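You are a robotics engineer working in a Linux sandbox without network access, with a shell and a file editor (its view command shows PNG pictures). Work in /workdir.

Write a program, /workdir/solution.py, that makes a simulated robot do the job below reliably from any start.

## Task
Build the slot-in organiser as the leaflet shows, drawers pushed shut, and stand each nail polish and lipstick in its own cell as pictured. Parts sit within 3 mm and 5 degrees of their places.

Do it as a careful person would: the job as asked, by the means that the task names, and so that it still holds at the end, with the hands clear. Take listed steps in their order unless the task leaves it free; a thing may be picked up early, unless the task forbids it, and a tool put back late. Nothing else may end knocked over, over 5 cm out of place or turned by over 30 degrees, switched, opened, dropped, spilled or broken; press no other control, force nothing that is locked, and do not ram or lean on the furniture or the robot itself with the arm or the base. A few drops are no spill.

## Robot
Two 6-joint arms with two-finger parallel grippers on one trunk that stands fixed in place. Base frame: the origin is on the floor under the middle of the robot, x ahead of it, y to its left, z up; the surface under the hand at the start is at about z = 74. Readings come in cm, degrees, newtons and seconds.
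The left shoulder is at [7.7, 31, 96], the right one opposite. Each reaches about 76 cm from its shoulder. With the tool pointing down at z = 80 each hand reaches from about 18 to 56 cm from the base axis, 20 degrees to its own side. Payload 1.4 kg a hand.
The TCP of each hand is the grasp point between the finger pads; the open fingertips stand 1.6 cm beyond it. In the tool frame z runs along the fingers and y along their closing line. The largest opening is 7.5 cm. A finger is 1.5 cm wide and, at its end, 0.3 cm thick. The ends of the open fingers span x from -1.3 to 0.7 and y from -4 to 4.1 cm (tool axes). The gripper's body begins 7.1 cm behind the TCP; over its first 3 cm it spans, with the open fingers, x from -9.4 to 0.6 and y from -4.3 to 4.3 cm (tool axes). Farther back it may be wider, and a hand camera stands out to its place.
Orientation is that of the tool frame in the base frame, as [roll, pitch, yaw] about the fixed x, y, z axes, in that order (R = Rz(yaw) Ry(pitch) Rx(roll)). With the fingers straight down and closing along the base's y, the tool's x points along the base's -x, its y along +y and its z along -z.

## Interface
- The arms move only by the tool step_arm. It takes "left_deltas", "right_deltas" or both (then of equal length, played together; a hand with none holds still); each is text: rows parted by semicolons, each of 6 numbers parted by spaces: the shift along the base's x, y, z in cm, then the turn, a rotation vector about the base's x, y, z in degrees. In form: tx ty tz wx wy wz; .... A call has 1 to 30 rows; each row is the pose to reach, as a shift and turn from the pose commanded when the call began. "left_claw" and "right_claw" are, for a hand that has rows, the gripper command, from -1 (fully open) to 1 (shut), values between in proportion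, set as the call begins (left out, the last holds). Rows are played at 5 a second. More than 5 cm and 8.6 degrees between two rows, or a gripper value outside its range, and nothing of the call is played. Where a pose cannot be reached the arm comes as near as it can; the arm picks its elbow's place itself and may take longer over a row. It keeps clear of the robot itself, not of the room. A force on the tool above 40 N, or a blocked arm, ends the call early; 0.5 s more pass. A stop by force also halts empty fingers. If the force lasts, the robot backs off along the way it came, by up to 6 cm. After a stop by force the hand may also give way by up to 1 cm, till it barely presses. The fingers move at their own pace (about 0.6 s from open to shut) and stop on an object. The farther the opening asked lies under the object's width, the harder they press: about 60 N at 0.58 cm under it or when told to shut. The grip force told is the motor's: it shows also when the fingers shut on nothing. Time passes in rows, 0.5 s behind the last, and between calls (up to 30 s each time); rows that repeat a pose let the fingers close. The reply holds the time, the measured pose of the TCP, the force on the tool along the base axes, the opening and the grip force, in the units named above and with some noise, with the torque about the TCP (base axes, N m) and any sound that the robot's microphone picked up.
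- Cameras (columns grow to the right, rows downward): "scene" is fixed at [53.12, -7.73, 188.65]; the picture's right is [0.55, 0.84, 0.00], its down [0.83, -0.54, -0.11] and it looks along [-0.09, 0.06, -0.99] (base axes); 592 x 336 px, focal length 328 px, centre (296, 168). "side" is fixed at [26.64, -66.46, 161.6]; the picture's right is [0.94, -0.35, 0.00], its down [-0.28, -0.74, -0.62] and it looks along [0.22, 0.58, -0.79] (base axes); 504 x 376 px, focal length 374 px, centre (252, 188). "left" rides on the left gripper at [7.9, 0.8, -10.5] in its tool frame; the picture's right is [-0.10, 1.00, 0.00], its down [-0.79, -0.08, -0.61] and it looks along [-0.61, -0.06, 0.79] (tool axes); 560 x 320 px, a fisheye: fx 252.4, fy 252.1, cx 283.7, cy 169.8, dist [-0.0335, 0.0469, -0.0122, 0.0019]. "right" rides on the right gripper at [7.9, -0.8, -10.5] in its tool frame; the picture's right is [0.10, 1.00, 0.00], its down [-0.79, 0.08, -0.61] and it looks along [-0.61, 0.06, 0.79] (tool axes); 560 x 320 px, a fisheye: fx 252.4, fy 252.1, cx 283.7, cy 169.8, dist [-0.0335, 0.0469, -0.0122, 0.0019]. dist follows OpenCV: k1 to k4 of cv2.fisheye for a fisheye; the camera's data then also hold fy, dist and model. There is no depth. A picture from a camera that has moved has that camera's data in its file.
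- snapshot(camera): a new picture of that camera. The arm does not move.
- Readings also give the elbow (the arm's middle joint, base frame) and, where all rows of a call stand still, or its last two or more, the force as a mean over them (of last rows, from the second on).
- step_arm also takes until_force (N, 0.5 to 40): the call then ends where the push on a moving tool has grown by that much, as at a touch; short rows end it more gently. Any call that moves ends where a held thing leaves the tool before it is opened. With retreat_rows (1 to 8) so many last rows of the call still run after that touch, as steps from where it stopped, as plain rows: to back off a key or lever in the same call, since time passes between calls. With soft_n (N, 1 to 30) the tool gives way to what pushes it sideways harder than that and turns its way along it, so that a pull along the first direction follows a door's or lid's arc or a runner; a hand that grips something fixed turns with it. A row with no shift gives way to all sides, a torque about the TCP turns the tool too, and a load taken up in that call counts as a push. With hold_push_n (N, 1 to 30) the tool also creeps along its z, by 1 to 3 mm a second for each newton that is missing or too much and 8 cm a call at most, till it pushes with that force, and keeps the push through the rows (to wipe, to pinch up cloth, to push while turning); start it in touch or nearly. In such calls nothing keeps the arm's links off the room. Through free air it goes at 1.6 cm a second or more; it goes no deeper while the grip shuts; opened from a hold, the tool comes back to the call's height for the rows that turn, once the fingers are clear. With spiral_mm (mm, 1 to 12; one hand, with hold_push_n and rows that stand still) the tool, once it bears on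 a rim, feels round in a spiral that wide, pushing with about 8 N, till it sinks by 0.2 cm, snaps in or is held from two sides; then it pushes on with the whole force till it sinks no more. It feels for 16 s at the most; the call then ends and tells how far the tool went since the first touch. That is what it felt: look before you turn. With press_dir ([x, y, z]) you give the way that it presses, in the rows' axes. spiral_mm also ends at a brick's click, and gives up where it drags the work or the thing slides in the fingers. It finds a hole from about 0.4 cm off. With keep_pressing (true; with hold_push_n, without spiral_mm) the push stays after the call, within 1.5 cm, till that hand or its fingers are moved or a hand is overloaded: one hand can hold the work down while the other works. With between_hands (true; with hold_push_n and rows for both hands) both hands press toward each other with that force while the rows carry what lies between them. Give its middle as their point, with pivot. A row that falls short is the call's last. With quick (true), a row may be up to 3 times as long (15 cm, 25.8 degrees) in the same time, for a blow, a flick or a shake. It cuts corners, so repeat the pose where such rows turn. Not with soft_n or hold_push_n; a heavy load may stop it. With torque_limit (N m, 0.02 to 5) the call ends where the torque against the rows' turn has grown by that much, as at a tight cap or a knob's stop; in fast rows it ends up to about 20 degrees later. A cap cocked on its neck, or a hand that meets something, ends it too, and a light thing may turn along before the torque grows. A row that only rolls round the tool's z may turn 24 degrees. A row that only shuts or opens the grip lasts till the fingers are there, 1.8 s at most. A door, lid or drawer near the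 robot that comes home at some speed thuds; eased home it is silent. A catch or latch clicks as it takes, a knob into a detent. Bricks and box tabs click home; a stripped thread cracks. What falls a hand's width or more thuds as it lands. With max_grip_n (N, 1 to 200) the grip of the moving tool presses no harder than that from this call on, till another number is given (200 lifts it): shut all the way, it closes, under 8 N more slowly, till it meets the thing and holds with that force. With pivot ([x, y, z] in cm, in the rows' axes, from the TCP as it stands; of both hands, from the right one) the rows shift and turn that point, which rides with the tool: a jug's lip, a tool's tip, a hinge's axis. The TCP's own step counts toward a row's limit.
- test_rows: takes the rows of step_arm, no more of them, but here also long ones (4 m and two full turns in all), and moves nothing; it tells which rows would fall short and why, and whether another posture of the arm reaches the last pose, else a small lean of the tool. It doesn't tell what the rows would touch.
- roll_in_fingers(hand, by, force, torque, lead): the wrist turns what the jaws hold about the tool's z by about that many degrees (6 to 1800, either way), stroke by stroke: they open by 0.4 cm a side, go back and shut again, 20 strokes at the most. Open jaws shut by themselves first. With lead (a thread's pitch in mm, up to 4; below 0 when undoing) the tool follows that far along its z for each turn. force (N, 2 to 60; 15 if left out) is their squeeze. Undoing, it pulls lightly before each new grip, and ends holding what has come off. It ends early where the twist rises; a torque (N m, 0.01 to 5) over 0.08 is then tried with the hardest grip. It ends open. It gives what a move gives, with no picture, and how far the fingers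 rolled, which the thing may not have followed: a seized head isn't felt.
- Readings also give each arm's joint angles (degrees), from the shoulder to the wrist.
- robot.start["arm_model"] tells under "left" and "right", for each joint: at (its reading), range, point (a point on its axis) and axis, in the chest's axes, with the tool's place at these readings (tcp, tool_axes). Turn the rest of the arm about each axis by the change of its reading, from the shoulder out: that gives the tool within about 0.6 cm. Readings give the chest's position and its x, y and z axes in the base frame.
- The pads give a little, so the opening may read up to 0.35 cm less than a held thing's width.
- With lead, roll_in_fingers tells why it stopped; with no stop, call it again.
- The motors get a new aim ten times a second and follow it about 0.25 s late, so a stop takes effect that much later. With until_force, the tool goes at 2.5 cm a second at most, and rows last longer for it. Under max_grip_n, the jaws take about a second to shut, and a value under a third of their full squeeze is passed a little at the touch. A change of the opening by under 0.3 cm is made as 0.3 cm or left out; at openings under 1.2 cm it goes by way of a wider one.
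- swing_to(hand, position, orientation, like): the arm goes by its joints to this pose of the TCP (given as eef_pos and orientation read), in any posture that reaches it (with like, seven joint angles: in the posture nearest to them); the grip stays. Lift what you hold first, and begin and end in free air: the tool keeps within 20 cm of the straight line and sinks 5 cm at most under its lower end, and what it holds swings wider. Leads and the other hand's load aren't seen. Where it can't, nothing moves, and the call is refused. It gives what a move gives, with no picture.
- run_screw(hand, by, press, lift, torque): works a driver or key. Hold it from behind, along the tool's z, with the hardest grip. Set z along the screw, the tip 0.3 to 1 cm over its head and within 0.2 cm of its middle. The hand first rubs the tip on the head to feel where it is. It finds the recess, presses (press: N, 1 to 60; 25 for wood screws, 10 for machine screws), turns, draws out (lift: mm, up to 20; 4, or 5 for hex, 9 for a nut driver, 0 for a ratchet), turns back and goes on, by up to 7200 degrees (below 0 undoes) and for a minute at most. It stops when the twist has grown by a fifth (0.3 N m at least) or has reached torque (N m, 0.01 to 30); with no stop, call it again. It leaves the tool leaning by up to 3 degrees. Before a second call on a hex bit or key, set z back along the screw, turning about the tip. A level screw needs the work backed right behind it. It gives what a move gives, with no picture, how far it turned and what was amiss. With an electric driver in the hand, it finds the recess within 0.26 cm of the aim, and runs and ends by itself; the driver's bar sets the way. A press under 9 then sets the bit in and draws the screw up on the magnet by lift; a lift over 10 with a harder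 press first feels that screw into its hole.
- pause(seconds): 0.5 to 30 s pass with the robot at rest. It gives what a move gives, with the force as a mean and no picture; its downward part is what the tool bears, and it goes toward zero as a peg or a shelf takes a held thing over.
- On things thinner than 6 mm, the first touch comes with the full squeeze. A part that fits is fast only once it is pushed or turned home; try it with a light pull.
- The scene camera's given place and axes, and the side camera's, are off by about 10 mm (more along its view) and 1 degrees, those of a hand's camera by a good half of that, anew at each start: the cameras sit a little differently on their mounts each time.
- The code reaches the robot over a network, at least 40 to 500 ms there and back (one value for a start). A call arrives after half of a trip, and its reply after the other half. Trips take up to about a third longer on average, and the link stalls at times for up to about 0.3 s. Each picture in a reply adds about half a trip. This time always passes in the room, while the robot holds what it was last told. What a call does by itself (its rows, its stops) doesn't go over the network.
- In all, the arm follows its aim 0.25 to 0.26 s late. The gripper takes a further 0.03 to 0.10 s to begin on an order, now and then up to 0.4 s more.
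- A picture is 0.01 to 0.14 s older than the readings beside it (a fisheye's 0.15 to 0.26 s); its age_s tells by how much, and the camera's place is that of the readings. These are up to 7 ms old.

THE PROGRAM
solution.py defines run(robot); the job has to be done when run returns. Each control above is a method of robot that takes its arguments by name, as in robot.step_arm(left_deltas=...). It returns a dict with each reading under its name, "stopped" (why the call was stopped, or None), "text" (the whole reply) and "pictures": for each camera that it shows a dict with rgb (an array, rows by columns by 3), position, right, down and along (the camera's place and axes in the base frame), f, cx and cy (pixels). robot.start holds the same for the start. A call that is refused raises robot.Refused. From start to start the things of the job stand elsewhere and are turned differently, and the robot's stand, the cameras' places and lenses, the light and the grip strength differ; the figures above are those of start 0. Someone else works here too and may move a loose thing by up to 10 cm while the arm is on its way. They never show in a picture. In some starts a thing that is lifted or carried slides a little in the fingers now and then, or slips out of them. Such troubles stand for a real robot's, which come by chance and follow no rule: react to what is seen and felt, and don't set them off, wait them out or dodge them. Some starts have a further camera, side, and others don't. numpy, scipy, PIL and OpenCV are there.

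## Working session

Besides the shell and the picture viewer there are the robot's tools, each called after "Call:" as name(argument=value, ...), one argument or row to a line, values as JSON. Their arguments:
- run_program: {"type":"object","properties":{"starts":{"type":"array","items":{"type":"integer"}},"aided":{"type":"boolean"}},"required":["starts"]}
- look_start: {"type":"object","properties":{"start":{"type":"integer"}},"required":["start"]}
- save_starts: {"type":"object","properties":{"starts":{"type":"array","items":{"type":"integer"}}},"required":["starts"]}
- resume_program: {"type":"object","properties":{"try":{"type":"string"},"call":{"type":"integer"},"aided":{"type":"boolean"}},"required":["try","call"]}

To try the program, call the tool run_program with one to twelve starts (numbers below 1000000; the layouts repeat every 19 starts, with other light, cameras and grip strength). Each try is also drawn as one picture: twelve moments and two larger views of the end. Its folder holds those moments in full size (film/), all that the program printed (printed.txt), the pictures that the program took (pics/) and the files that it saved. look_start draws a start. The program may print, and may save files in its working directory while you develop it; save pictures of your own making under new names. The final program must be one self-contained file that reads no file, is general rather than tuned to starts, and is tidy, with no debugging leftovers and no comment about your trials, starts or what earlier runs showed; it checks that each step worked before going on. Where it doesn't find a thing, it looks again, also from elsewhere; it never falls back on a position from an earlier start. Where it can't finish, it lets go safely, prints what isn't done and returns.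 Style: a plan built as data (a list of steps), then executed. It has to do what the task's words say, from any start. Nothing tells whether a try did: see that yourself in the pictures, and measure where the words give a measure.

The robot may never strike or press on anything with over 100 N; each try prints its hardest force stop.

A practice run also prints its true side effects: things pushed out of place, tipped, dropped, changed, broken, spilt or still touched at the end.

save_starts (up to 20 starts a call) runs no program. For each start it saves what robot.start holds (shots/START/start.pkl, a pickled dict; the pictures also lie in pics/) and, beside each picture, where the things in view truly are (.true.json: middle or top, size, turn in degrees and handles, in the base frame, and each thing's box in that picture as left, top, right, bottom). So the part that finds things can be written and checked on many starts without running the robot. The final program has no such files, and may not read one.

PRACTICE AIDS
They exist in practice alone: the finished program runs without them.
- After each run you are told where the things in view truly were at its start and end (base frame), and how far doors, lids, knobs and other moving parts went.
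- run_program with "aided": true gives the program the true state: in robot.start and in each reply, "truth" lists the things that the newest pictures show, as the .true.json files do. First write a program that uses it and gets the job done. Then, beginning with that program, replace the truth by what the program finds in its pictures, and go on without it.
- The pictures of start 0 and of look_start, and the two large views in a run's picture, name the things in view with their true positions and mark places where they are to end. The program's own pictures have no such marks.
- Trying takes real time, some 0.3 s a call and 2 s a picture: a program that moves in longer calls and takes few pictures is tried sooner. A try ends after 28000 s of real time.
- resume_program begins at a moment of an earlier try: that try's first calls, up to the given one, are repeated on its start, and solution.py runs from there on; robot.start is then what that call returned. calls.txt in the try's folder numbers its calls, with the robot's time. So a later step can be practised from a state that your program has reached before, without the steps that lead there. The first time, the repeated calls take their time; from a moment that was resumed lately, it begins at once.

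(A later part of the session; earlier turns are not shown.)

```bash
cd /workdir && cat src/30_shapes.py src/35_gripper.py
```

```text
# ----------------------------------------------------------------------------------------------
# Shapes of the parts. Each part's origin is the middle of its underside; x runs along it.
# ----------------------------------------------------------------------------------------------


# Kinds of edge: against whatever lies behind, between two faces of one part, and round a black cap.
OUTER, CREASE, CAP = range(3)


def box(x0, x1, y0, y1, z0, z1):
    return np.array([[min(x0, x1), min(y0, y1), min(z0, z1)], [max(x0, x1), max(y0, y1), max(z0, z1)]], float)


def slab(length, width, z0, z1, x=0.0, y=0.0):
    return box(x - length / 2, x + length / 2, y - width / 2, y + width / 2, z0, z1)


def corners(b):
    return np.array(list(itertools.product(*b.T)))


class Solid:
    """Boxes with boxes cut out of them; knows its outer edges as short pieces, and what it hides."""

    def __init__(self, material, boxes, cuts=(), rounded=0.0, plain=(), spacing=0.25):
        self.material = material
        every = np.array(list(boxes) + list(cuts))
        grid = [np.unique(every[:, :, a].round(4)) for a in range(3)]
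        middles = np.stack(np.meshgrid(*[(g[1:] + g[:-1]) / 2 for g in grid], indexing="ij"), -1)
        full = np.zeros(middles.shape[:3], bool)
        for index, b in enumerate(every):
            full[((middles > b[0]) & (middles < b[1])).all(-1)] = index < len(boxes)
        self.boxes = np.array(list(self._merged(grid, full)) + list(plain))
        self.hull = np.array([self.boxes[:, 0].min(0), self.boxes[:, 1].max(0)])
        pieces = np.concatenate(list(self._edges(grid, np.pad(full, 1), spacing)))
        for b in boxes if rounded else ():
            off = np.abs(np.abs(pieces[:, :2] - b[:, :2].mean(0)) - (b[1, :2] - b[0, :2]) / 2)
            level = (pieces[:, 2] > b[0, 2] - 1e-3) & (pieces[:, 2] < b[1, 2] + 1e-3)
            pieces = pieces[~((off < rounded).all(1) & level)]
        self.pieces = pieces

    @staticmethod
    def _merged(grid, full):
        left = full.copy()
        while left.any():
            low = np.argwhere(left)[0]
            high = low + 1
            for a in range(3):
                while high[a] < full.shape[a]:
                    wider = high + (np.arange(3) == a)
                    if not full[tuple(map(slice, low, wider))].all():
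                        break
                    high = wider
            left[tuple(map(slice, low, high))] = False
            yield [[grid[a][low[a]] for a in range(3)], [grid[a][high[a]] for a in range(3)]]

    @staticmethod
    def _edges(grid, full, spacing):
        axes = np.eye(3)
        for a, b, c in ((0, 1, 2), (1, 2, 0), (2, 0, 1)):
            cells = full.transpose(a, b, c)
            for j, k, db, dc in itertools.product(range(len(grid[b])), range(len(grid[c])), (0, 1), (0, 1)):
                round_line = cells[1:-1, j:j + 2, k:k + 2]
                runs, _ = ndimage.label((round_line.sum((1, 2)) == 1) & round_line[:, db, dc])
                for (run,) in ndimage.find_objects(runs):
                    start, end = grid[a][run.start], grid[a][run.stop]
                    count = max(1, round((end - start - 0.2) / spacing))
                    along = start + 0.1 + (np.arange(count) + 0.5) / count * (end - start - 0.2)
                    points = along[:, None] * axes[a] + grid[b][j] * axes[b] + grid[c][k] * axes[c]
                    rest = np.r_[axes[a], (1 - 2 * db) * axes[b], (1 - 2 * dc) * axes[c]]
                    yield np.c_[points, np.tile(rest, (count, 1))]

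    def outline(self, eye):
        """Edge pieces facing the eye: points, directions, outward directions, ways into the brighter face, kinds."""
        p, t, n1, n2 = np.split(self.pieces, 4, axis=1)
        sight = unit(eye - p)
        c1, c2 = (n1 * sight).sum(1), (n2 * sight).sum(1)
        first = np.where((c1 > 0) & (c2 > 0), n1[:, 2] + 0.1 * c1 > n2[:, 2] + 0.1 * c2, c1 > c2)
        inward = -np.where(first[:, None], n2, n1)
        crease = (c1 > 0) & (c2 > 0)
        keep = (np.maximum(c1, c2) > 0) & ~(crease & (np.abs(t[:, 2]) > 0.5) & (np.minimum(c1, c2) < 0.15))
        return p[keep], t[keep], (n1 + n2)[keep], inward[keep], np.where(crease, CREASE, OUTER)[keep]

    def hides(self, eye, points):
        """Which points lie behind the part as seen from the eye (all in the part's axes)."""
        way = points - eye
        way = 1 / np.where(np.abs(way) < 1e-9, 1e-9, way)
        hidden = self._hit(self.hull[None], eye, way)
        if hidden.any():
            hidden[hidden] = self._hit(self.boxes, eye, way[hidden])
        return hidden

    @staticmethod
    def _hit(boxes, eye, reciprocal):
        a = (boxes[None, :, 0] - eye) * reciprocal[:, None]
        b = (boxes[None, :, 1] - eye) * reciprocal[:, None]
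        enter, leave = np.minimum(a, b).max(-1), np.maximum(a, b).min(-1)
        return ((enter < leave) & (enter < 1) & (leave > 0)).any(1)


class Round:
    """A stack of upright cylinders, each given as (radius, z from, z to, whether it has the part's colour)."""

    def __init__(self, material, drums):
        self.material, self.drums = material, drums
        self.boxes = np.array([slab(2 * r, 2 * r, z0, z1) for r, z0, z1, _ in drums])
        self.hull = np.array([self.boxes[:, 0].min(0), self.boxes[:, 1].max(0)])

    def outline(self, eye):
        """As for a solid: the two flanks of each cylinder, the rim of its top and the near rim of the foot."""
        pieces, bearing, far = [], math.atan2(eye[1], eye[0]), math.hypot(eye[0], eye[1])
        for radius, z0, z1, coloured in self.drums:
            seen = math.acos(min(1.0, radius / max(far, 1e-6)))
            for angle in (bearing - seen, bearing + seen) if seen else ():
                out = np.array([math.cos(angle), math.sin(angle), 0])
                pieces += [np.r_[radius * out + z * UP, UP, out, -out, not coloured]
                           for z in np.arange(z0 + 0.15, z1 - 0.1, 0.2)]
            for angle in np.arange(0, 2 * math.pi, 0.2 / radius):
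                out = np.array([math.cos(angle), math.sin(angle), 0])
                near = abs(wrap((angle - bearing) / RAD)) * RAD < seen
                for z, way in [(z1, out + UP)] + [(z0, out - UP)] * bool(near and not z0):
                    pieces.append(np.r_[radius * out + z * UP, np.cross(UP, out), way, -out, not coloured])
        pieces = np.array(pieces).reshape(-1, 13)
        return (*np.split(pieces[:, :12], 4, axis=1), np.where(pieces[:, 12], CAP, OUTER))

    def hides(self, eye, points):
        way, hidden = points - eye, np.zeros(len(points), bool)
        a, b = (way[:, :2] ** 2).sum(1) + 1e-12, way[:, :2] @ eye[:2]
        rise = np.where(np.abs(way[:, 2]) < 1e-9, 1e-9, way[:, 2])
        for radius, z0, z1, _ in self.drums:
            root = np.sqrt(np.maximum(b * b - a * (eye[:2] @ eye[:2] - radius**2), 0))
            low, high = (z0 - eye[2]) / rise, (z1 - eye[2]) / rise
            enter = np.maximum((-b - root) / a, np.minimum(low, high))
            leave = np.minimum((-b + root) / a, np.maximum(low, high))
            hidden |= (enter < leave) & (enter < 1) & (leave > 0)
        return hidden


BASE_TOP, GROOVE_FLOOR, GROOVE_X, GROOVE_Y, SIDE_Y, SLOT = 1.6, 0.8, 8.9, 3.7, 0.1, 0.65
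DECK_FLOOR, DECK_TOP, CELL_X, NOTCH = 1.0, 3.4, 4.4, 0.46


def grooves(z0, z1):
    return [slab(20.26, SLOT, z0, z1, y=GROOVE_Y)] + [slab(SLOT, 9.86, z0, z1, s * GROOVE_X, SIDE_Y) for s in (-1, 1)]


BASE = Solid("wood", [slab(21.4, 11.6, 0, BASE_TOP)], grooves(GROOVE_FLOOR, BASE_TOP), 0.5,
             plain=[box(-0.2, 0.2, -4.6, 3.2, BASE_TOP, 2.0)])
DECK = Solid("wood", [slab(21.4, 11.6, 0, DECK_FLOOR), slab(18.8, 9.4, DECK_FLOOR, DECK_TOP)],
             [slab(17.2, 7.8, DECK_FLOOR, DECK_TOP), slab(17.8, NOTCH, DECK_FLOOR, DECK_TOP)]
             + [slab(NOTCH, 8.4, DECK_FLOOR, DECK_TOP, i * CELL_X) for i in (-1, 0, 1)], 0.5)
BACK = Solid("white", [slab(20.2, 0.6, 0, 6)], [slab(SLOT, 0.6, 3, 6, s * GROOVE_X) for s in (-1, 1)])
SIDE = Solid("white", [slab(9.8, 0.6, 0, 6)], [slab(SLOT, 0.6, 0, 3, GROOVE_Y - SIDE_Y)])
LONG = Solid("white", [slab(17.7, 0.4, 0, 3)], [slab(NOTCH, 0.4, 1.5, 3, i * CELL_X) for i in (-1, 0, 1)])
SHORT = Solid("white", [slab(8.3, 0.4, 0, 3)], [slab(NOTCH, 0.4, 0, 1.5)])


DRAWER = Solid("pink", [box(-4.1, 4.1, -3.32, 4.9, 0, 4.4)], [box(-3.8, 3.8, -3.02, 4.6, 0.3, 4.4)], 0.15,
               plain=[box(-0.7, 0.7, -4.9, -3.32, 1.5, 2.9)])


def polish(hue):
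    return Round(hue, [(1.5, 0, 3.8, True), (0.74, 4.5, 8.0, False)])


def lipstick(hue):
    return Round(hue, [(1.1, 0, 7.4, True)])


class Convex:
    """A convex lump that hides what lies behind it."""

    def __init__(self, points, margin=0.0):
        planes = np.unique(ConvexHull(points).equations.round(5), axis=0)
        self.normals, self.limits = planes[:, :3], margin - planes[:, 3]

    def hides(self, eye, points):
        slope, room = (points - eye) @ self.normals.T, self.limits - self.normals @ eye
        share = room / np.where(np.abs(slope) < 1e-9, 1e-9, slope)
        enter = np.where(slope < 0, share, -np.inf).max(1)
        leave = np.where(slope >= 0, share, np.inf).min(1)
        return (enter < leave) & (enter < 1) & (leave > 0)


# A finger in the tool's axes, y measured from its inner face: (x from, x to, thickness, z) from the tip back,
# and the line that its outline takes for the hand's own camera.
FINGER = [(-0.7, 0.62, 0.28, 1.55), (-2.95, 0.66, 0.75, -1.23), (-6.3, 0.68, 2.5, -5.3), (-7.8, 0.68, 2.6, -7.1)]
FINGER_OUTLINE = [(-4.71, 0.18, -3.4), (-0.84, 0, 1.34), (0.57, 0, 1.54), (0.63, 0.27, 1.53), (0.66, 0.75, -1.23),
                  (0.68, 2.1, -4.5)]
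TIP, OPEN = 1.55, 7.5


class Fingers:
    """The outline of both fingers at one opening."""

    def __init__(self, opening):
        pieces = []
        for side in (-1, 1):
            line = (np.array(FINGER_OUTLINE) + (0, opening / 2, 0)) * (1, side, 1)
            for a, b, way in zip(line, line[1:], (1, 1, 0, -1, -1)):
                shares = np.linspace(0.1, 0.9, int(np.linalg.norm(b - a) / 0.15)) if way else (0.4, 0.6)
                inward = (0, way * side, 0) if way else -UP
                pieces += [np.r_[a + share * (b - a), unit(b - a), inward] for share in shares]
        self.points, self.runs, self.inward = np.split(np.array(pieces), 3, axis=1)
        self.material = "dark"

    def outline(self, eye):
        return self.points, self.runs, -self.inward, self.inward, np.full(len(self.points), OUTER)


class Gripper:
    """A gripper at one opening, as far as it hides things."""

    def __init__(self, opening, margin=0.12):
        self.lumps = []
        for side in (-1, 1):
            rings = [[(x, side * (opening / 2 + y), z) for x in (x0, x1) for y in (0, thick)]
                     for x0, x1, thick, z in FINGER]
            self.lumps += [Convex(rings[0] + rings[1], margin), Convex(sum(rings[1:], []), margin)]
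        self.lumps.append(Convex(corners(box(-9.4, 0.7, -4.6, 4.6, -16, -6.0)), margin))

    def hides(self, eye, points):
        return np.any([lump.hides(eye, points) for lump in self.lumps], 0)
```

```bash
cd /workdir && cat src/40_fit.py src/50_arm.py
```

```text
# ----------------------------------------------------------------------------------------------
# Fitting shapes to the edges in pictures
# ----------------------------------------------------------------------------------------------


def ramp(value, low, high):
    return np.clip((value - low) / (high - low), 0, 1)


def likeness(material, rgb):
    """How much each colour looks like the material, from 0 to 1."""
    r, g, b = rgb[..., 0], rgb[..., 1], rgb[..., 2]
    top, low = rgb.max(-1) + 1, rgb.min(-1) + 1
    if material == "wood":
        return ramp((r - b) / top, 0.17, 0.3) * ramp((g - b) / (np.abs(r - b) + 1), 0.25, 0.38) * ramp(r, 40, 70)
    if material == "white":
        return ramp(low / top, 0.66, 0.8) * ramp(top, 65, 105) * ramp(r / (g + 1), 0.93, 0.97)
    if material == "pink":
        return ramp((r - g) / top, 0.06, 0.14) * ramp((g - b) / (np.abs(r - b) + 1), 0.45, 0.3) * ramp(r, 60, 90)
    if material == "dark":
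        return ramp(top, 125, 85) * ramp(top - low, 45, 25)
    hue = np.degrees(np.arctan2(math.sqrt(3) * (g - b), 2 * r - g - b))
    return ramp(1 - low / top, 0.2, 0.35) * ramp(np.abs(wrap(hue - material)), 26, 14) * ramp(top, 25, 45)


# The colour mix that is higher on a part than beside it.
CONTRAST = {"wood": (1, 0.15, -1), "pink": (1, -0.6, 0), "dark": (-0.4, -0.4, -0.4)}


class Node:
    """A pose that a fit may change."""

    def __init__(self, T):
        self.T = np.array(T, float)


class Body:
    """A shape or a picture that rides on a node."""

    def __init__(self, what, node, at=None):
        self.what, self.node, self.at = what, node, np.eye(4) if at is None else at

    @property
    def T(self):
        return self.node.T @ self.at


class Edges:
    """The visible edge pieces of one body in one view, and how well the picture fits beside each."""

    FINE = 0.5

    def __init__(self, view, body, screens):
        self.view, self.body = view, body
        picture, to_camera = view.what, inv(view.T) @ body.T
        p, t, out, inward, kind = body.what.outline(inv(to_camera)[:3, 3])
        P = apply(to_camera, p)
        pixels = picture.project(P)
        keep = picture.inside(pixels, 5) & (P[:, 2] > 1)
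        world = apply(body.T, p + 0.02 * out)
        for screen in screens:
            if keep.any():
                back = inv(screen.T)
                keep[keep] = ~screen.what.hides(apply(back, view.T[:3, 3]), apply(back, world[keep]))
        p, t, inward, kind, P, pixels = (a[keep] for a in (p, t, inward, kind, P, pixels))
        slope = np.stack([(picture.project(P + d) - pixels) / 1e-3 for d in 1e-3 * np.eye(3)], -1)
        run = np.einsum("nij,nj->ni", slope, t @ to_camera[:3, :3].T)
        normal = unit(run[:, ::-1] * (1, -1))
        normal *= np.where(np.einsum("ni,nij,nj->n", normal, slope, inward @ to_camera[:3, :3].T) > 0, -1, 1)[:, None]
        weight = np.minimum(1, np.linalg.norm(run, axis=1) / 16) * self._clear(p, t, pixels, normal)
        keep = np.diff(np.floor(np.cumsum(np.minimum(1, 2 * weight))), prepend=0) > 0
        self.p, self.kind, self.pixels, self.normal = p[keep], kind[keep, None], pixels[keep], normal[keep]
        self.weight = np.maximum(weight[keep], 0.5)
        self.slope = np.einsum("ni,nij->nj", self.normal, slope[keep])

    @staticmethod
    def _clear(p, t, pixels, normal):
        """Low for pieces that another edge runs close beside."""
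        clear = np.ones(len(p))
        if len(p) > 1:
            i, j = cKDTree(pixels).query_pairs(5.0, output_type="ndarray").T
            gap = np.abs(((pixels[j] - pixels[i]) * normal[i]).sum(1))
            other = np.linalg.norm(np.cross(p[j] - p[i], t[i]), axis=1) > 0.15
            beside = other & (np.abs((normal[i] * normal[j]).sum(1)) > 0.9)
            for k in (i, j):
                np.minimum.at(clear, k[beside], 0.15 + 0.85 * ramp(gap[beside], 2.0, 3.5))
        return clear

    def search(self, radius):
        """Scores every place along each piece's normal."""
        picture, material = self.view.what, self.body.what.material
        self.places = np.arange(-radius - 3, radius + 3.01, self.FINE)
        line = self.pixels[:, None] + self.places[:, None] * self.normal[:, None]
        side = 1.3 * self.normal[:, None, ::-1] * (1, -1)
        colours = sum(picture.colours(line + k * side) for k in (-1, 0, 1)) / 3
        change = ndimage.gaussian_filter1d(colours, 0.6 / self.FINE, axis=1, order=1, mode="nearest") / self.FINE
        self.strength = np.linalg.norm(change, axis=-1) / math.sqrt(3)
        own = likeness(material, colours)
        if (self.kind == CAP).any():
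            own = np.where(self.kind == CAP, likeness("dark", colours), own)
        own = np.roll(own, round(2 / self.FINE), axis=1)
        outer = 0.2 - (change @ CONTRAST[material]) / (self.strength + 1) if material in CONTRAST else 1
        falls = np.where(self.kind == CREASE, -change.mean(-1) / (self.strength + 1), outer)
        gate = (0.1 + 0.9 * own) * (0.05 + 0.95 * ramp(falls, 0.0, 0.3)) * picture.inside(line)
        crest = self.strength / (ndimage.maximum_filter1d(self.strength, round(3 / self.FINE) + 1, axis=1) + 1e-6)
        self.score = gate * crest**4 * self.strength**2 / (self.strength**2 + 20)

    def nearest(self, width):
        """For each piece the best edge near it: its distance in pixels and its score."""
        s = self.strength
        peak = (s[:, 1:-1] >= s[:, :-2]) & (s[:, 1:-1] > s[:, 2:])
        nearness = 1 / (1 + (self.places[1:-1] / width) ** 2)
        k = np.argmax(peak * self.score[:, 1:-1] * nearness, axis=1) + 1
        rows = np.arange(len(k))
        a, b, c = s[rows, k - 1], s[rows, k], s[rows, k + 1]
        between = np.clip(0.5 * (a - c) / np.minimum(a - 2 * b + c, -1e-6), -1, 1)
        return self.places[k] + between * self.FINE, self.score[rows, k] * peak[rows, k - 1]

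    def jacobian(self, slots):
        """How far each piece moves along its normal for steps of the free nodes."""
        J = np.zeros((len(self.p), 6 * len(slots)))
        world, pull = apply(self.body.T, self.p), self.slope @ self.view.T[:3, :3].T
        for node, sign in ((self.body.node, 1), (self.view.node, -1)):
            if node in slots:
                local, along = apply(inv(node.T), world), pull @ node.T[:3, :3]
                J[:, slots[node]] += sign * np.c_[along, np.cross(local, along) * RAD]
        return J


class Fit:
    """Finds the poses of free nodes from the edges of bodies in views and from ties between nodes."""

    def __init__(self):
        self.slots, self.ties, self.sights, self.edges = {}, [], [], []
        self.random = np.random.default_rng(0)

    def tie(self, node, to, at, spread, pivot=None):
        """Frees a node: it lies near `at` on the node `to` (None for the room). The spread is six deviations or
        a covariance, in the node's axes moved by `pivot`."""
        self.slots.setdefault(node, slice(6 * len(self.slots), 6 * len(self.slots) + 6))
        root = np.diag(spread) if np.ndim(spread) == 1 else np.linalg.cholesky(spread)
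        self.ties.append((node, to, at, np.linalg.inv(root), np.eye(4) if pivot is None else pivot))

    def see(self, view, bodies, screens=()):
        hiding = [b for b in list(bodies) + list(screens) if hasattr(b.what, "hides")]
        self.sights += [(view, body, hiding) for body in bodies]

    def _prior(self):
        A, r = np.zeros((6 * len(self.ties), 6 * len(self.slots))), np.zeros(6 * len(self.ties))
        for index, (node, to, at, stiffness, pivot) in enumerate(self.ties):
            rows, home = slice(6 * index, 6 * index + 6), (at if to is None else to.T @ at) @ pivot
            r[rows] = -stiffness @ offset(home, node.T @ pivot)
            A[rows, self.slots[node]] = stiffness @ adjoint(inv(pivot))
            if to in self.slots:
                A[rows, self.slots[to]] -= stiffness @ adjoint(inv(home) @ to.T)
        return A.T @ A, A.T @ r

    def _move(self, x):
        for node, slot in self.slots.items():
            node.T = node.T @ step(x[slot])

    def _look(self, radius):
        self.edges = [e for e in (Edges(*sight) for sight in self.sights) if len(e.p)]
        for e in self.edges:
            e.search(radius)
        return bool(self.edges)

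    def sweep(self, radius=24, tries=1200):
        """Tries many poses within the ties and moves to the one that lays most pieces on edges."""
        if not self._look(radius):
            return self
        H, g = self._prior()
        J = np.vstack([e.jacobian(self.slots) for e in self.edges])
        score = np.vstack([e.score * e.weight[:, None] for e in self.edges])
        some = np.linspace(0, len(J) - 1, min(len(J), 220)).astype(int)
        J, score = J[some], score[some] * 100 / len(some)
        root, home = np.linalg.cholesky(np.linalg.inv(H)), np.linalg.solve(H, g)
        reach, axes = np.linalg.svd(J @ root, full_matrices=False)[1:]
        root = root @ axes[reach > 0.3 * math.sqrt(len(J))].T
        if not root.shape[1]:
            return self
        moves, rest = J @ root / Edges.FINE, J @ home / Edges.FINE + (score.shape[1] - 1) / 2
        rows = np.arange(len(J))
        crowd = self.random.normal(size=(2 * tries, root.shape[1]))
        crowd[0] = np.linalg.lstsq(J @ root, -J @ home, rcond=None)[0]
        shape = np.linalg.cholesky(np.linalg.inv(moves.T @ moves * Edges.FINE**2 / len(J) + np.eye(root.shape[1]) * 4))
        for blur in (4.0, 3.0, 2.2, 1.6, 1.2, 0.9, 0.7):
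            bell = np.exp(-0.5 * (np.arange(-24, 25) * Edges.FINE / blur) ** 2)
            wide = ndimage.grey_dilation(np.log(score + 1e-3), structure=np.log(bell + 1e-9)[None], mode="nearest")
            wide = np.exp(wide)
            wide[:, [0, -1]] = 0
            at = np.clip(np.rint(crowd @ moves.T + rest).astype(int), 0, wide.shape[1] - 1)
            merit = wide[rows, at].sum(1) - 0.4 * (crowd**2).sum(1)
            best = crowd[np.argsort(-merit)[:tries // 30]]
            jitter = self.random.normal(size=(tries, root.shape[1])) @ shape.T
            crowd = np.vstack([best, np.repeat(best, 30, 0) + jitter * blur * self.random.uniform(0.1, 0.7, (tries, 1))])
        self._move(home + root @ best[0])
        return self

    def refine(self, widths=(2.0, 1.2, 0.8, 0.6)):
        """Draws the pieces onto the edges next to them."""
        for width in widths:
            H, g = self._prior()
            self.covariance = np.linalg.inv(H)
            if not self._look(max(3, round(2.5 * width))):
                break
            J = np.vstack([e.jacobian(self.slots) for e in self.edges])
            d, score = np.hstack([e.nearest(width) for e in self.edges])
            weight, x = score * np.concatenate([e.weight for e in self.edges]), np.zeros(len(g))
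            for _ in range(6):
                w = weight / (1 + ((d - J @ x) / width) ** 2) ** 2
                self.covariance = np.linalg.inv(H + J.T @ (J * w[:, None]))
                x = self.covariance @ (g + J.T @ (w * d))
            self._move(x)
        return self

    def support(self, body=None, view=None):
        """The share of a body's visible pieces that lie on an edge, and their number."""
        hits = count = 0.0
        for e in self.edges:
            if body in (None, e.body) and view in (None, e.view):
                d, score = e.nearest(0.8)
                hits += (e.weight * ramp(score, 0.1, 0.4) * ramp(np.abs(d), 1.4, 0.7)).sum()
                count += e.weight.sum()
        return hits / max(count, 1e-6), count

    def doubt(self, node):
        """The covariance that is left in a node's pose, in its own axes."""
        return self.covariance[self.slots[node], self.slots[node]]




# ----------------------------------------------------------------------------------------------
# The arms
# ----------------------------------------------------------------------------------------------

DOWN = turn(y=180)
LIMITS = np.array([[-148, 173], [-88, 118], [2, 175], [-88, 88], [2, 178], [-118, 118]], float)
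UPPER_ARM, FOREARM, ELBOW_SET = 26.4, math.hypot(24.5, 6), math.degrees(math.atan2(6, 24.5))
WRIST = np.array([-4.4, 0, -16.63])


def hand_balls(opening):
    """Balls (x, y, z, radius) that fill the fingers, the gripper and its camera, in the tool's axes."""
    x0, x1, thick, z = np.array(FINGER)[::-1].T
    balls = []
    for at in (1.4, 0.9, 0.4, -0.3, -1.1, -2.1, -3.3, -4.7, -6.2):
        radius, low, high = np.interp(at, z, thick) / 2, np.interp(at, z, x0), np.interp(at, z, x1)
        across = np.linspace(low + radius, high - radius, max(3, round((high - low) / (2.2 * radius + 0.3))))
        balls += [(x, side * (opening / 2 + radius), at, radius) for x in across for side in (-1, 1)]
    balls += [(x, y, -8.6, 1.7) for x in (-7.9, -5.6, -3.2, -0.9) for y in (-3.2, -1.1, 1.1, 3.2)]
    balls += [(-4.4, y, -12, 3.6) for y in (-1.5, 1.5)] + [(2, 0, -12.5, 2.4), (5, 0, -13, 2.4), (8.5, 0, -11.5, 2.9)]
    return np.array(balls)


class Arm:
    """One arm: its kinematics, its readings, and how far the hand truly lies from them."""

    def __init__(self, name, start):
        self.name, self.side = name, 1 if name == "right" else -1
        self.foot = np.array([6.0, -30.0 * self.side, 96.0])
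        self.take(start)
        self.aim = self.read.copy()
        self.given_mount = inv(self.read) @ Picture(start["pictures"][name]).T
        self.mount = self.given_mount.copy()
        self.error = np.zeros(6)
        self.doubt = np.diag([0.5, 0.5, 0.5, 2.2, 2.2, 2.2]) ** 2
        self.seen_at = self.read.copy()
        self.holds = None

    def take(self, reply):
        """Takes over the readings of a reply."""
        angles = reply[self.name + "_orientation"]
        self.read = pose(reply[self.name + "_eef_pos"], Rotation.from_euler("xyz", angles, degrees=True).as_matrix())
        self.opening = reply[self.name + "_grip_width"]
        self.squeeze = reply[self.name + "_gripper_force"]
        self.force = np.array(reply[self.name + "_wrist_force"], float)

    def solve(self, T):
        """Joint angles for one pose or many, and the slack to the limits of reach (about cm; below 0 if beyond)."""
        R = T[..., :3, :3]
        W = T[..., :3, 3] + R @ WRIST - self.foot
        phi = np.arctan2(W[..., 1], W[..., 0])
        c, s = np.cos(phi), np.sin(phi)
        out, across = c[..., None] * R[..., 0, :] + s[..., None] * R[..., 1, :], c[..., None] * R[..., 1, :]
        across = across - s[..., None] * R[..., 0, :]
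        pitch = np.arctan2(-out[..., 2], -R[..., 2, 2])
        swing, roll = np.arcsin(np.clip(across[..., 2], -1, 1)), np.arctan2(-across[..., 0], across[..., 1])
        r, z = np.hypot(W[..., 0], W[..., 1]) - 2 + 7.4 * np.sin(pitch), W[..., 2] + 7.4 * np.cos(pitch)
        a, b, far = UPPER_ARM, FOREARM, np.hypot(r, z)
        shoulder = np.arctan2(r, z) - np.arccos(np.clip((a * a + far * far - b * b) / (2 * a * far), -1, 1))
        elbow = np.arccos(np.clip((far * far - a * a - b * b) / (2 * a * b), -1, 1)) + ELBOW_SET * RAD
        q = np.stack([self.side * phi, shoulder, elbow, pitch - shoulder - elbow + math.pi,
                      math.pi / 2 - self.side * swing, -self.side * roll], -1) / RAD
        room = np.minimum(q - LIMITS[:, 0], LIMITS[:, 1] - q).min(-1)
        return q, np.minimum(a + b - far, room / 5)

    def slack(self, T):
        return self.solve(np.asarray(T))[1]

    def links(self, q):
        """The tool's pose for joint angles, and the places of shoulder, elbow, forearm's end and wrist."""
        plane, pitch = rot((0, 0, self.side * q[0])), q[1] + q[2] + q[3] - 180
        parts = [(0, (2, 0, 0)), (q[1], (0, 0, UPPER_ARM)), (q[1] + q[2] - 90, (24.5, 0, 6)), (pitch, (0, 0, -7.4))]
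        points = self.foot + np.cumsum([plane @ rot((0, angle, 0)) @ part for angle, part in parts], 0)
        R = plane @ rot((0, pitch, 0)) @ rot((self.side * (90 - q[4]), 0, 0)) @ rot((0, 0, -self.side * q[5]))
        R = R @ DOWN[:3, :3]
        return pose(points[3] - R @ WRIST, R), points

    def jacobian(self, q):
        """The shift (cm) and turn (degrees) of the tool for a degree of each joint, in the room's axes."""
        T, points = self.links(q)
        plane = rot((0, 0, self.side * q[0]))
        swing = plane @ rot((0, q[1] + q[2] + q[3] - 180, 0))[:, 0]
        axes = np.array([self.side * UP, *[plane[:, 1]] * 3, -self.side * swing, self.side * T[:3, 2]])
        levers = T[:3, 3] - np.array([self.foot, *points, points[3]])
        return np.vstack([np.cross(axes, levers).T * RAD, axes.T])

    def balls(self, T, opening):
        """Balls round the hand and the links of the arm, in the room."""
        hand, (shoulder, elbow, end, wrist) = hand_balls(opening), self.links(self.solve(T)[0])[1]
        links = np.vstack([np.linspace(shoulder, elbow, 5), np.linspace(elbow, end, 6)[1:], [wrist]])
        return np.vstack([np.c_[apply(T, hand[:, :3]), hand[:, 3]], np.c_[links, np.full(len(links), 4.6)]])

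    def plane(self, T):
        """The turn of the plane that the arm works in at a pose."""
        W = apply(T, WRIST) - self.foot
        return rot((0, 0, math.atan2(W[1], W[0]) / RAD))

    def true(self, read):
        """The true pose for a reading."""
        plane = self.plane(read)
        return pose(read[:3, 3] + plane @ self.error[:3], rot(plane @ self.error[3:]) @ read[:3, :3])

    def reading(self, true):
        """The reading at which the hand has a true pose."""
        read = true
        for _ in range(3):
            plane = self.plane(read)
            read = pose(true[:3, 3] - plane @ self.error[:3], rot(-plane @ self.error[3:]) @ true[:3, :3])
        return read

    @property
    def T(self):
        return self.true(self.read)

    def spread(self):
        """The covariance of the true pose, in the tool's axes; it grows with the way since the last look."""
        far, angle = apart(self.seen_at, self.read)
        shifted, turned = min(0.45, 0.06 + 0.015 * far + 0.005 * angle), min(1.1, 0.2 + 0.025 * far + 0.012 * angle)
        grown = self.doubt + np.diag([shifted] * 3 + [turned] * 3) ** 2
        return rotated(grown, self.read[:3, :3].T @ self.plane(self.read))

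    def learn(self, true, covariance):
        """Takes over a true pose that was seen."""
        back = self.plane(self.read).T
        self.error = np.r_[back @ (true[:3, 3] - self.read[:3, 3]), back @ rotvec(true[:3, :3] @ self.read[:3, :3].T)]
        self.doubt, self.seen_at = rotated(covariance, back @ self.read[:3, :3]), self.read.copy()

    def outward(self, T, lean):
        """A pose leant about its TCP so that the fingers point away from the arm's foot."""
        way = unit((T[:3, 3] - self.foot) * (1, 1, 0))
        return about(T[:3, 3], lean * np.cross(way, UP)) @ T

    def swung(self, A, B):
        """Poses from A to B with the joints turning evenly."""
        a, b = self.solve(A)[0], self.solve(B)[0]
        count = max(1, math.ceil(apart(A, B)[0] / 3), math.ceil(np.abs(b - a).max() / 7))
        return [self.links(a + (b - a) * (i + 1) / count)[0] for i in range(count - 1)] + [B]


def paced(start, poses, pace, turning):
    """One pose for each row along a list of poses: at most `pace` cm and `turning` degrees from row to row."""
    poses = [start] + list(poses)
    costs = [max(far / pace, angle / turning, 1e-6) for far, angle in map(apart, poses, poses[1:])]
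    marks = np.r_[0, np.cumsum(costs)]
    count = max(1, math.ceil(marks[-1] - 1e-3))
    if count > 3:
        speeds = np.r_[0.3, 0.7, np.ones(count - 2), 0.7, 0.3]
    else:
        speeds = np.ones(count)
    rows = []
    for mark in np.cumsum(speeds) / speeds.sum() * marks[-1]:
        k = min(np.searchsorted(marks, mark), len(costs))
        rows.append(blend(poses[k - 1], poses[k], min(1.0, (mark - marks[k - 1]) / costs[k - 1])))
    return rows
```

```bash
cd /workdir && cat src/60_world.py tools/build.py tools/devlog.py tools/devkit.py exp/e1.py
```

```text
# ----------------------------------------------------------------------------------------------
# What is known of the room, and the robot's moves and looks in it
# ----------------------------------------------------------------------------------------------

TABLE = 74.0


class Failed(Exception):
    """A step that did not work out."""


class Thing:
    """A part: loose in the room, or riding at a pose on a hand or on the base."""

    def __init__(self, name, shape):
        self.name, self.shape = name, shape
        self.on, self.at, self.spread = None, None, np.zeros(6)
        self.pivot = np.eye(4)
        self.support = self.pieces = 0.0
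        low, high = shape.hull
        self.middle = (low + high) / 2
        self.balls = np.vstack([self._filled(b) for b in ([shape.hull] if isinstance(shape, Solid) else shape.boxes)])

    @staticmethod
    def _filled(b):
        radius = min(0.75, (b[1] - b[0]).min() / 2)
        marks = [np.linspace(low + radius, high - radius, math.ceil((high - low - 2 * radius) / 1.6 - 1e-6) + 1)
                 for low, high in b.T]
        return np.array([(*point, radius) for point in itertools.product(*marks)])

    @property
    def T(self):
        return self.at if self.on is None else self.on.T @ self.at

    @property
    def centre(self):
        return apply(self.T, self.middle)

    def put(self, on, at, spread, pivot=None):
        self.on, self.at, self.spread = on, np.array(at), np.array(spread, float)
        self.pivot = np.eye(4) if pivot is None else pivot


def moved(T, balls):
    return np.c_[apply(T, balls[:, :3]), balls[:, 3]]


def gap_to_boxes(balls, T, boxes):
    """The least distance from balls to the boxes of something that stands at T."""
    points = apply(inv(T), balls[:, :3])[:, None]
    beyond = np.maximum(boxes[:, 0] - points, points - boxes[:, 1])
    distance = np.linalg.norm(np.maximum(beyond, 0), axis=-1) + np.minimum(beyond.max(-1), 0)
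    return (distance - balls[:, 3:]).min()


def gap_to_balls(a, b):
    return (np.linalg.norm(a[:, None, :3] - b[None, :, :3], axis=-1) - a[:, 3:] - b[:, 3]).min()


class World:
    def __init__(self, robot):
        self.robot = robot
        self.left, self.right = self.arms = [Arm(name, robot.start) for name in ("left", "right")]
        self.things, self.fixtures, self.tints = {}, [], {}

    def other(self, arm):
        return self.left if arm is self.right else self.right

    def known(self):
        return [thing for thing in self.things.values() if thing.at is not None]

    def play(self, rows, claw=None, **options):
        """Plays rows of commanded poses for one hand or both. Tells whether they ran to their end."""
        count = max(map(len, rows.values()))
        for first in range(0, count, 30):
            arguments, ends = dict(options), {}
            for arm, poses in rows.items():
                poses = (list(poses) + [poses[-1]] * count)[first:min(count, first + 30)]
                deltas = [np.r_[T[:3, 3] - arm.aim[:3, 3], rotvec(T[:3, :3] @ arm.aim[:3, :3].T)] for T in poses]
                arguments[arm.name + "_deltas"] = ";".join(" ".join(f"{v:.4f}" for v in row) for row in deltas)
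                ends[arm] = poses[-1]
                if claw is not None:
                    arguments[arm.name + "_claw"] = claw
            reply = self.robot.step_arm(**arguments)
            for arm in self.arms:
                arm.take(reply)
            whole = not reply["stopped"] and "as far as the arm can" not in reply["text"]
            for arm, end in ends.items():
                arm.aim = end if whole else arm.read.copy()
            if not whole:
                return False
        return True

    def move(self, arm, poses, pace=1.5, turning=5.0, rest=2, **options):
        """Moves a hand through true poses, on straight lines."""
        rows = paced(arm.aim, [arm.reading(T) for T in poses], pace, turning)
        return self.play({arm: rows + rows[-1:] * rest}, **options)

    def nudged(self, arm, T):
        """The command that brings a hand which rests in free air to a true pose close by."""
        goal = arm.reading(T)
        return pose(arm.aim[:3, 3] + goal[:3, 3] - arm.read[:3, 3],
                    goal[:3, :3] @ arm.read[:3, :3].T @ arm.aim[:3, :3])

    def settle(self, arm, aim, size=1.0):
        """Goes to a command and shakes the joints' friction out there, with swings that die away."""
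        rows = paced(arm.aim, [aim], 1.0, 3.0)
        for i in range(10):
            swing = size * (1 - i / 10) * (1 if i // 2 % 2 else -1)
            way = arm.plane(aim) @ np.array([0.3, 0.3, 0.55]) * swing
            rows.append(pose(aim[:3, 3] + way, rot(np.full(3, 0.7 * swing)) @ aim[:3, :3]))
        return self.play({arm: rows + [aim] * 2})

    def grip(self, arm, opening, force=200, rows=1):
        """Sets the fingers to an opening; at 0 they shut on what is between them, with that force at most."""
        claw = float(np.clip(1 - 2 * opening / 7.55, -1, 1))
        return self.play({arm: [arm.aim] * rows}, claw, max_grip_n=force)

    def picture(self, camera):
        picture = Picture(self.robot.snapshot(camera=camera)["pictures"][camera])
        picture.rgb /= self.tints.get(camera, np.float32(1))
        return picture

    def calibrate(self, arm, pictures):
        """Finds where a hand's camera sits, from the outline of its fingers at given openings."""
        node, tool, fit = Node(arm.given_mount), Node(np.eye(4)), Fit()
        fit.tie(node, None, arm.given_mount, [0.55, 0.55, 0.55, 0.45, 0.45, 0.45])
        for picture, opening in pictures:
            fit.see(Body(picture, node), [Body(Fingers(opening), tool)])
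        fit.sweep(40).sweep(10).refine()
        arm.mount = node.T
        return fit.support()[0] > 0.8

    def gap(self, balls, but=()):
        """The least distance from balls to the table, the fixtures and the things that no hand holds."""
        least = (balls[:, 2] - balls[:, 3]).min() - TABLE
        low, high = (balls[:, :3] - balls[:, 3:]).min(0), (balls[:, :3] + balls[:, 3:]).max(0)
        for thing in self.known() + self.fixtures:
            if thing not in but and not isinstance(thing.on, Arm):
                T = thing.T
                hull = apply(T, corners(thing.shape.hull))
                if np.maximum(hull.min(0) - high, low - hull.max(0)).max() < min(least, 4):
                    least = min(least, gap_to_boxes(balls, T, thing.shape.boxes))
        return least

    def look(self, arms, things):
        """Takes a picture with each of these hands and fits the hands and these things to them."""
        pictures = {}
        for arm in arms:
            pictures[arm] = self.picture(arm.name)
            arm.read = pictures[arm].T @ inv(arm.given_mount)
        return Sight(self, pictures, things).fit()


class Sight:
    """Pictures of the hands' cameras taken at one moment, and what they tell about hands and things."""

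    def __init__(self, world, pictures, things):
        self.world, self.things = world, [thing for thing in things if thing.at is not None]
        self.nodes = {each: Node(each.T) for each in world.arms + world.known()}
        self.views = {arm: Body(picture, self.nodes[arm], arm.mount) for arm, picture in pictures.items()}
        self.bodies = {thing: Body(thing.shape, self.nodes[thing]) for thing in world.known()}
        near = [thing for thing in world.known() if thing not in self.things
                and any(np.linalg.norm(thing.centre - other.centre) < 22 for other in self.things)]
        self.screens = [self.bodies[thing] for thing in near]
        self.screens += [Body(Gripper(arm.opening), self.nodes[arm]) for arm in world.arms]
        self.last = None

    def _see(self, fit, arms, things):
        rest = [self.bodies[thing] for thing in self.things if thing not in things]
        for arm in arms:
            fit.see(self.views[arm], [self.bodies[thing] for thing in things], rest + self.screens)
        return fit

    def _carry(self, parent):
        for thing in self.bodies:
            if thing.on is parent:
                self.nodes[thing].T = self.nodes[parent].T @ thing.at
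                self._carry(thing)

    def _tie(self, fit, thing):
        fit.tie(self.nodes[thing], self.nodes.get(thing.on), thing.at, thing.spread, thing.pivot)

    def fit(self):
        """Sweeps for each hand, then for each uncertain thing, refines all together and takes the result over."""
        standing = [thing for thing in self.things if not isinstance(thing.on, Arm)]
        loose = min([thing.spread[:2].max() for thing in standing if thing.on is None], default=0.0)
        for arm in self.views:
            spread = arm.spread() + rotated(np.diag([loose, loose, 0, 0, 0, loose * 2]) ** 2, arm.read[:3, :3].T)
            size = math.sqrt(np.diag(spread) @ [1, 1, 1, 0.1, 0.1, 0.1] / 3)
            if size > 0.1:
                fit = Fit()
                fit.tie(self.nodes[arm], None, arm.T, spread)
                self._see(fit, [arm], standing).sweep(min(45, round(8 + 30 * size)))
                self._carry(arm)
        for thing in self.things:
            size = thing.spread[:3].max() + 0.1 * thing.spread[3:].max()
            if size > 0.35 and (isinstance(thing.on, Arm) or len(self.things) > 1):
                fit = Fit()
                self._tie(fit, thing)
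                self._see(fit, self.views, [thing]).sweep(min(30, round(6 + 20 * size)), 600)
                self._carry(thing)
        self.last = fit = Fit()
        for arm in self.views:
            fit.tie(self.nodes[arm], None, arm.T, arm.spread())
        for thing in self.things:
            self._tie(fit, thing)
        self._see(fit, self.views, self.things).refine()
        for thing in self.things:
            thing.support, thing.pieces = fit.support(self.bodies[thing])
        return self

    def sure(self, thing, support=0.55, pieces=15):
        return thing.support > support and thing.pieces > pieces

    def adopt(self):
        """Takes over the hands, and the things that were well seen."""
        for arm in self.views:
            arm.learn(self.nodes[arm].T, self.last.doubt(self.nodes[arm]))
        for thing in filter(self.sure, self.things):
            node = self.nodes[thing]
            thing.at = node.T if thing.on is None else inv(self.nodes[thing.on].T) @ node.T
            if thing.on is None:
                left = np.sqrt(np.diag(self.last.doubt(node)))
                thing.spread = np.minimum(thing.spread, np.maximum(left, [0.1, 0.1, 0.03, 0.1, 0.1, 0.4]))
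        return self
"""build.py [experiment.py]: joins src/*.py (and a dev script) into solution.py"""
import sys,glob
s=''.join(open(f).read() for f in sorted(glob.glob('/workdir/src/*.py')))
if len(sys.argv)>1:
    s+='\n\n'+open('/workdir/tools/devlog.py').read()+open('/workdir/tools/devkit.py').read()
    for f in sys.argv[1:]: s+='\n'+open(f).read()
compile(s,'solution.py','exec')
open('/workdir/solution.py','w').write(s); print(len(s.split('\n')),'lines')


import pickle as _pickle, atexit as _atexit
class Logged:
    def __init__(self, robot):
        self._r = robot; self.start = robot.start; self.Refused = robot.Refused
        self._f = open('log.pkl', 'wb'); self.n = 0; self.last = robot.start
        self.put(('start', {}, robot.start))
    def put(self, x):
        _pickle.dump(x, self._f); self._f.flush()
    def __getattr__(self, name):
        f = getattr(self._r, name)
        def call(**kw):
            self.n += 1
            r = f(**kw)
            self.last = r
            q = dict(r)
            q['pictures'] = {c: {k: v for k, v in p.items() if k != 'rgb'} for c, p in r.get('pictures', {}).items()}
            self.put((name, kw, q))
            return r
        return call

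np.set_printoptions(precision=2,suppress=True,linewidth=190)
import time as _time
def overlay(fit,view,sc=2):
    im=cv2.resize(np.clip(view.what.rgb,0,255).astype(np.uint8)[:,:,::-1],None,fx=sc,fy=sc,interpolation=cv2.INTER_CUBIC)
    for e in fit.edges:
        if e.view is not view: continue
        d,s=e.nearest(0.8); px=view.what.project(apply(inv(view.T)@e.body.T,e.p))
        for q,dd,ss in zip(px,d,s):
            cv2.circle(im,tuple(np.rint(((q+.5)*sc-.5)*16).astype(int).tolist()),14,(0,200,0) if abs(dd)<1 and ss>.2 else (0,0,255),-1,cv2.LINE_AA,4)
    return im[::-1,::-1].copy() if view.what.fisheye else im
_n=[0]
_fit0=Sight.fit
def _fit(self):
    t=_time.process_time(); _fit0(self); _n[0]+=1; t=_time.process_time()-t
    try:
        ims=[overlay(self.last,v) for v in self.views.values()]
        cv2.imwrite('L%03d.jpg'%_n[0],np.vstack(ims),[1,85])
    except Exception as e: print('overlay',e)
    print(' L%d c%d %.1fs'%(_n[0],self.world.robot.n,t),' '.join('%s%s'%(a.name[0],offset(a.T,self.nodes[a].T)) for a in self.views),'|',' '.join('%s %.2f/%d'%(x.name[:7],x.support,x.pieces) for x in self.things))
    return self
Sight.fit=_fit
def truthT(t):
    return flat(t['centre'][0],t['centre'][1],t['foot_top_z'][0],t['yaw'])
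def truth_list(r):
    t=r.get('truth',[]); return t['things'] if isinstance(t,dict) else t
def from_truth(w,r):
    S={'organiser base':BASE,'back panel':BACK,'side panel':SIDE,'small drawer':DRAWER,'top deck':DECK,'long divider':LONG,'short divider':SHORT,
       'teal nail polish':polish(175),'yellow nail polish':polish(50),'blue nail polish':polish(228),'green nail polish':polish(105),'red lipstick':lipstick(355)}
    for t in truth_list(r):
        n=t['name']; k=n
        while k in w.things: k+='+'
        w.things[k]=x=Thing(k,S[n]); x.put(None,truthT(t),[.15,.15,.03,.1,.1,1])
def tell(w,*names):
    r=w.robot.snapshot(camera='scene')
    print('  TRUTH',[(t['name'][:8],t['centre'],t['yaw'],t['tilt']) for t in truth_list(r) if any(n in t['name'] for n in names)])
_play0=World.play
def _play(self,rows,claw=None,**o):
    ok=_play0(self,rows,claw,**o); r=self.robot.last
    extra=[l for l in r['text'].split('\n') if l and not l.startswith(('time_s','left_','right_','chest','left joints','right joints'))]
    if VERBOSE or extra or not ok:
      for a,p in rows.items():
        print('  c%d t%.0f %s n%d at %s lag %s %s F %s w %.2f/%.0f'%(self.robot.n,r['time_s'],a.name[0],len(p),a.read[:3,3],a.read[:3,3]-p[-1][:3,3],rotvec(a.read[:3,:3]@p[-1][:3,:3].T).round(1),a.force.round(0),a.opening,a.squeeze),r['stopped'] or '',*extra)
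    return ok
World.play=_play
VERBOSE=True
def grasp(point,yaw,lean=0,slant=0):
    return pose(point)@turn(z=yaw)@turn(x=slant)@turn(y=lean)@DOWN@shift(z=-TIP)
def go(w,a,T,**k):
    assert a.slack(a.reading(T))>0,('unreach',T)
    return w.move(a,a.swung(a.T,T),3,7,3,**k)
def best(a,T,points,yaws,leans,slants,lift=2,wl=.3):
    c=[(abs(s)+wl*abs(l),p,y,l,s) for p in points for y in yaws for l in leans for s in slants]
    G=np.array([T@grasp(*x[1:]) for x in c]); ok=np.minimum(a.slack(G),a.slack(shift(z=lift)@G))>1
    return min((x for x,o in zip(c,ok) if o),key=lambda x:x[0])[1:]
def backed(a,T,d,up=0):
    T=shift(z=up)@T@shift(z=-d)
    for l in range(0,40,2):
        if a.slack(a.outward(T,l))>1: return a.outward(T,l)
def run(robot):
    robot=Logged(robot); w=World(robot); from_truth(w,robot.start); L,R=w.arms
    for a in w.arms: print(w.calibrate(a,[(Picture(robot.start['pictures'][a.name]),a.opening)]),offset(a.given_mount,a.mount))
    base=w.things['organiser base']; back=w.things['back panel']
    # the back panel
    rack=[t for t in w.known() if 'panel' in t.name or 'divider' in t.name]
    p,y,l,s=best(L,back.T,[(0,0,5.1)],(0,180),range(-15,16,5),range(-40,41,2)); print('grasp',p,y,l,s)
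    g=grasp(p,y,l,s)
    go(w,L,backed(L,back.T@g,5,4)); w.look([L],rack).adopt(); tell(w,'back')
    w.grip(L,2.6)
    w.move(L,[backed(L,back.T@g,2.5)]); w.look([L],rack).adopt()
    w.move(L,[back.T@g]); w.look([L],rack).adopt(); print('off',offset(back.T@g,L.T))
    w.settle(L,w.nudged(L,back.T@g),.6); w.look([L],rack).adopt(); print('off',offset(back.T@g,L.T))
    w.grip(L,0,6,6); w.look([L],rack); tell(w,'back')
    T0=L.T
    for z in (.5,1,1.5,2.5):
        w.move(L,[shift(z=z)@T0],.3); w.picture('left'); tell(w,'back')
    w.grip(L,0,200,4); tell(w,'back')
    back.put(L,inv(grasp(p,y,l,0)),[.2,.05,.25,.5,3,.5],pose(p)); L.holds=back
    w.move(L,[backed(L,L.T,3,2)]); w.look([L],rack).adopt(); print('grip',offset(inv(grasp(p,y,l,0)),back.at))
    tell(w,'back')
    # the base
    p,y,l,s=best(R,base.T,[(0,0,1.65),(0,-3,1.65),(0,2,1.65)],(90,-90),range(-40,41,5),range(-30,31,2),wl=.1); print('grasp',p,y,l,s)
    g=grasp(p,y,l,s)
    go(w,R,backed(R,base.T@g,4,5)); tell(w,'base'); from_t=[t for t in truth_list(robot.last) if 'base' in t['name']]
    if from_t: base.at=truthT(from_t[0])
    w.look([R],[base]).adopt(); w.grip(R,1.6)
    w.move(R,[shift(z=1.2)@base.T@g]); w.look([R],[base]).adopt(); print('off',offset(base.T@g,R.T))
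    A=w.nudged(R,shift(z=-.2)@base.T@g); w.play({R:paced(R.aim,[A],.3,2)+[A]*2}); w.look([R],[base]).adopt(); print('off',offset(base.T@g,R.T))
    w.grip(R,0,200,3); w.look([R],[base]).adopt(); print('off',offset(base.T@g,R.T)); tell(w,'base')
    c=base.T[:3,3]; goal=shift(-7,-2,0)@about(c,(0,0,-40))@base.T
    w.move(R,[goal@g],1,3); base.at=R.T@inv(g); base.spread[:]=[.6,.6,.3,1,1,4]; w.look([R],[base]).adopt(); print('base off',offset(goal,base.T)); tell(w,'base')
    w.move(R,[shift(z=2)@R.T],.5); tell(w,'base'); w.picture('right')
    w.move(R,[shift(z=-2)@R.T],.5); w.grip(R,2); tell(w,'base','back')
```

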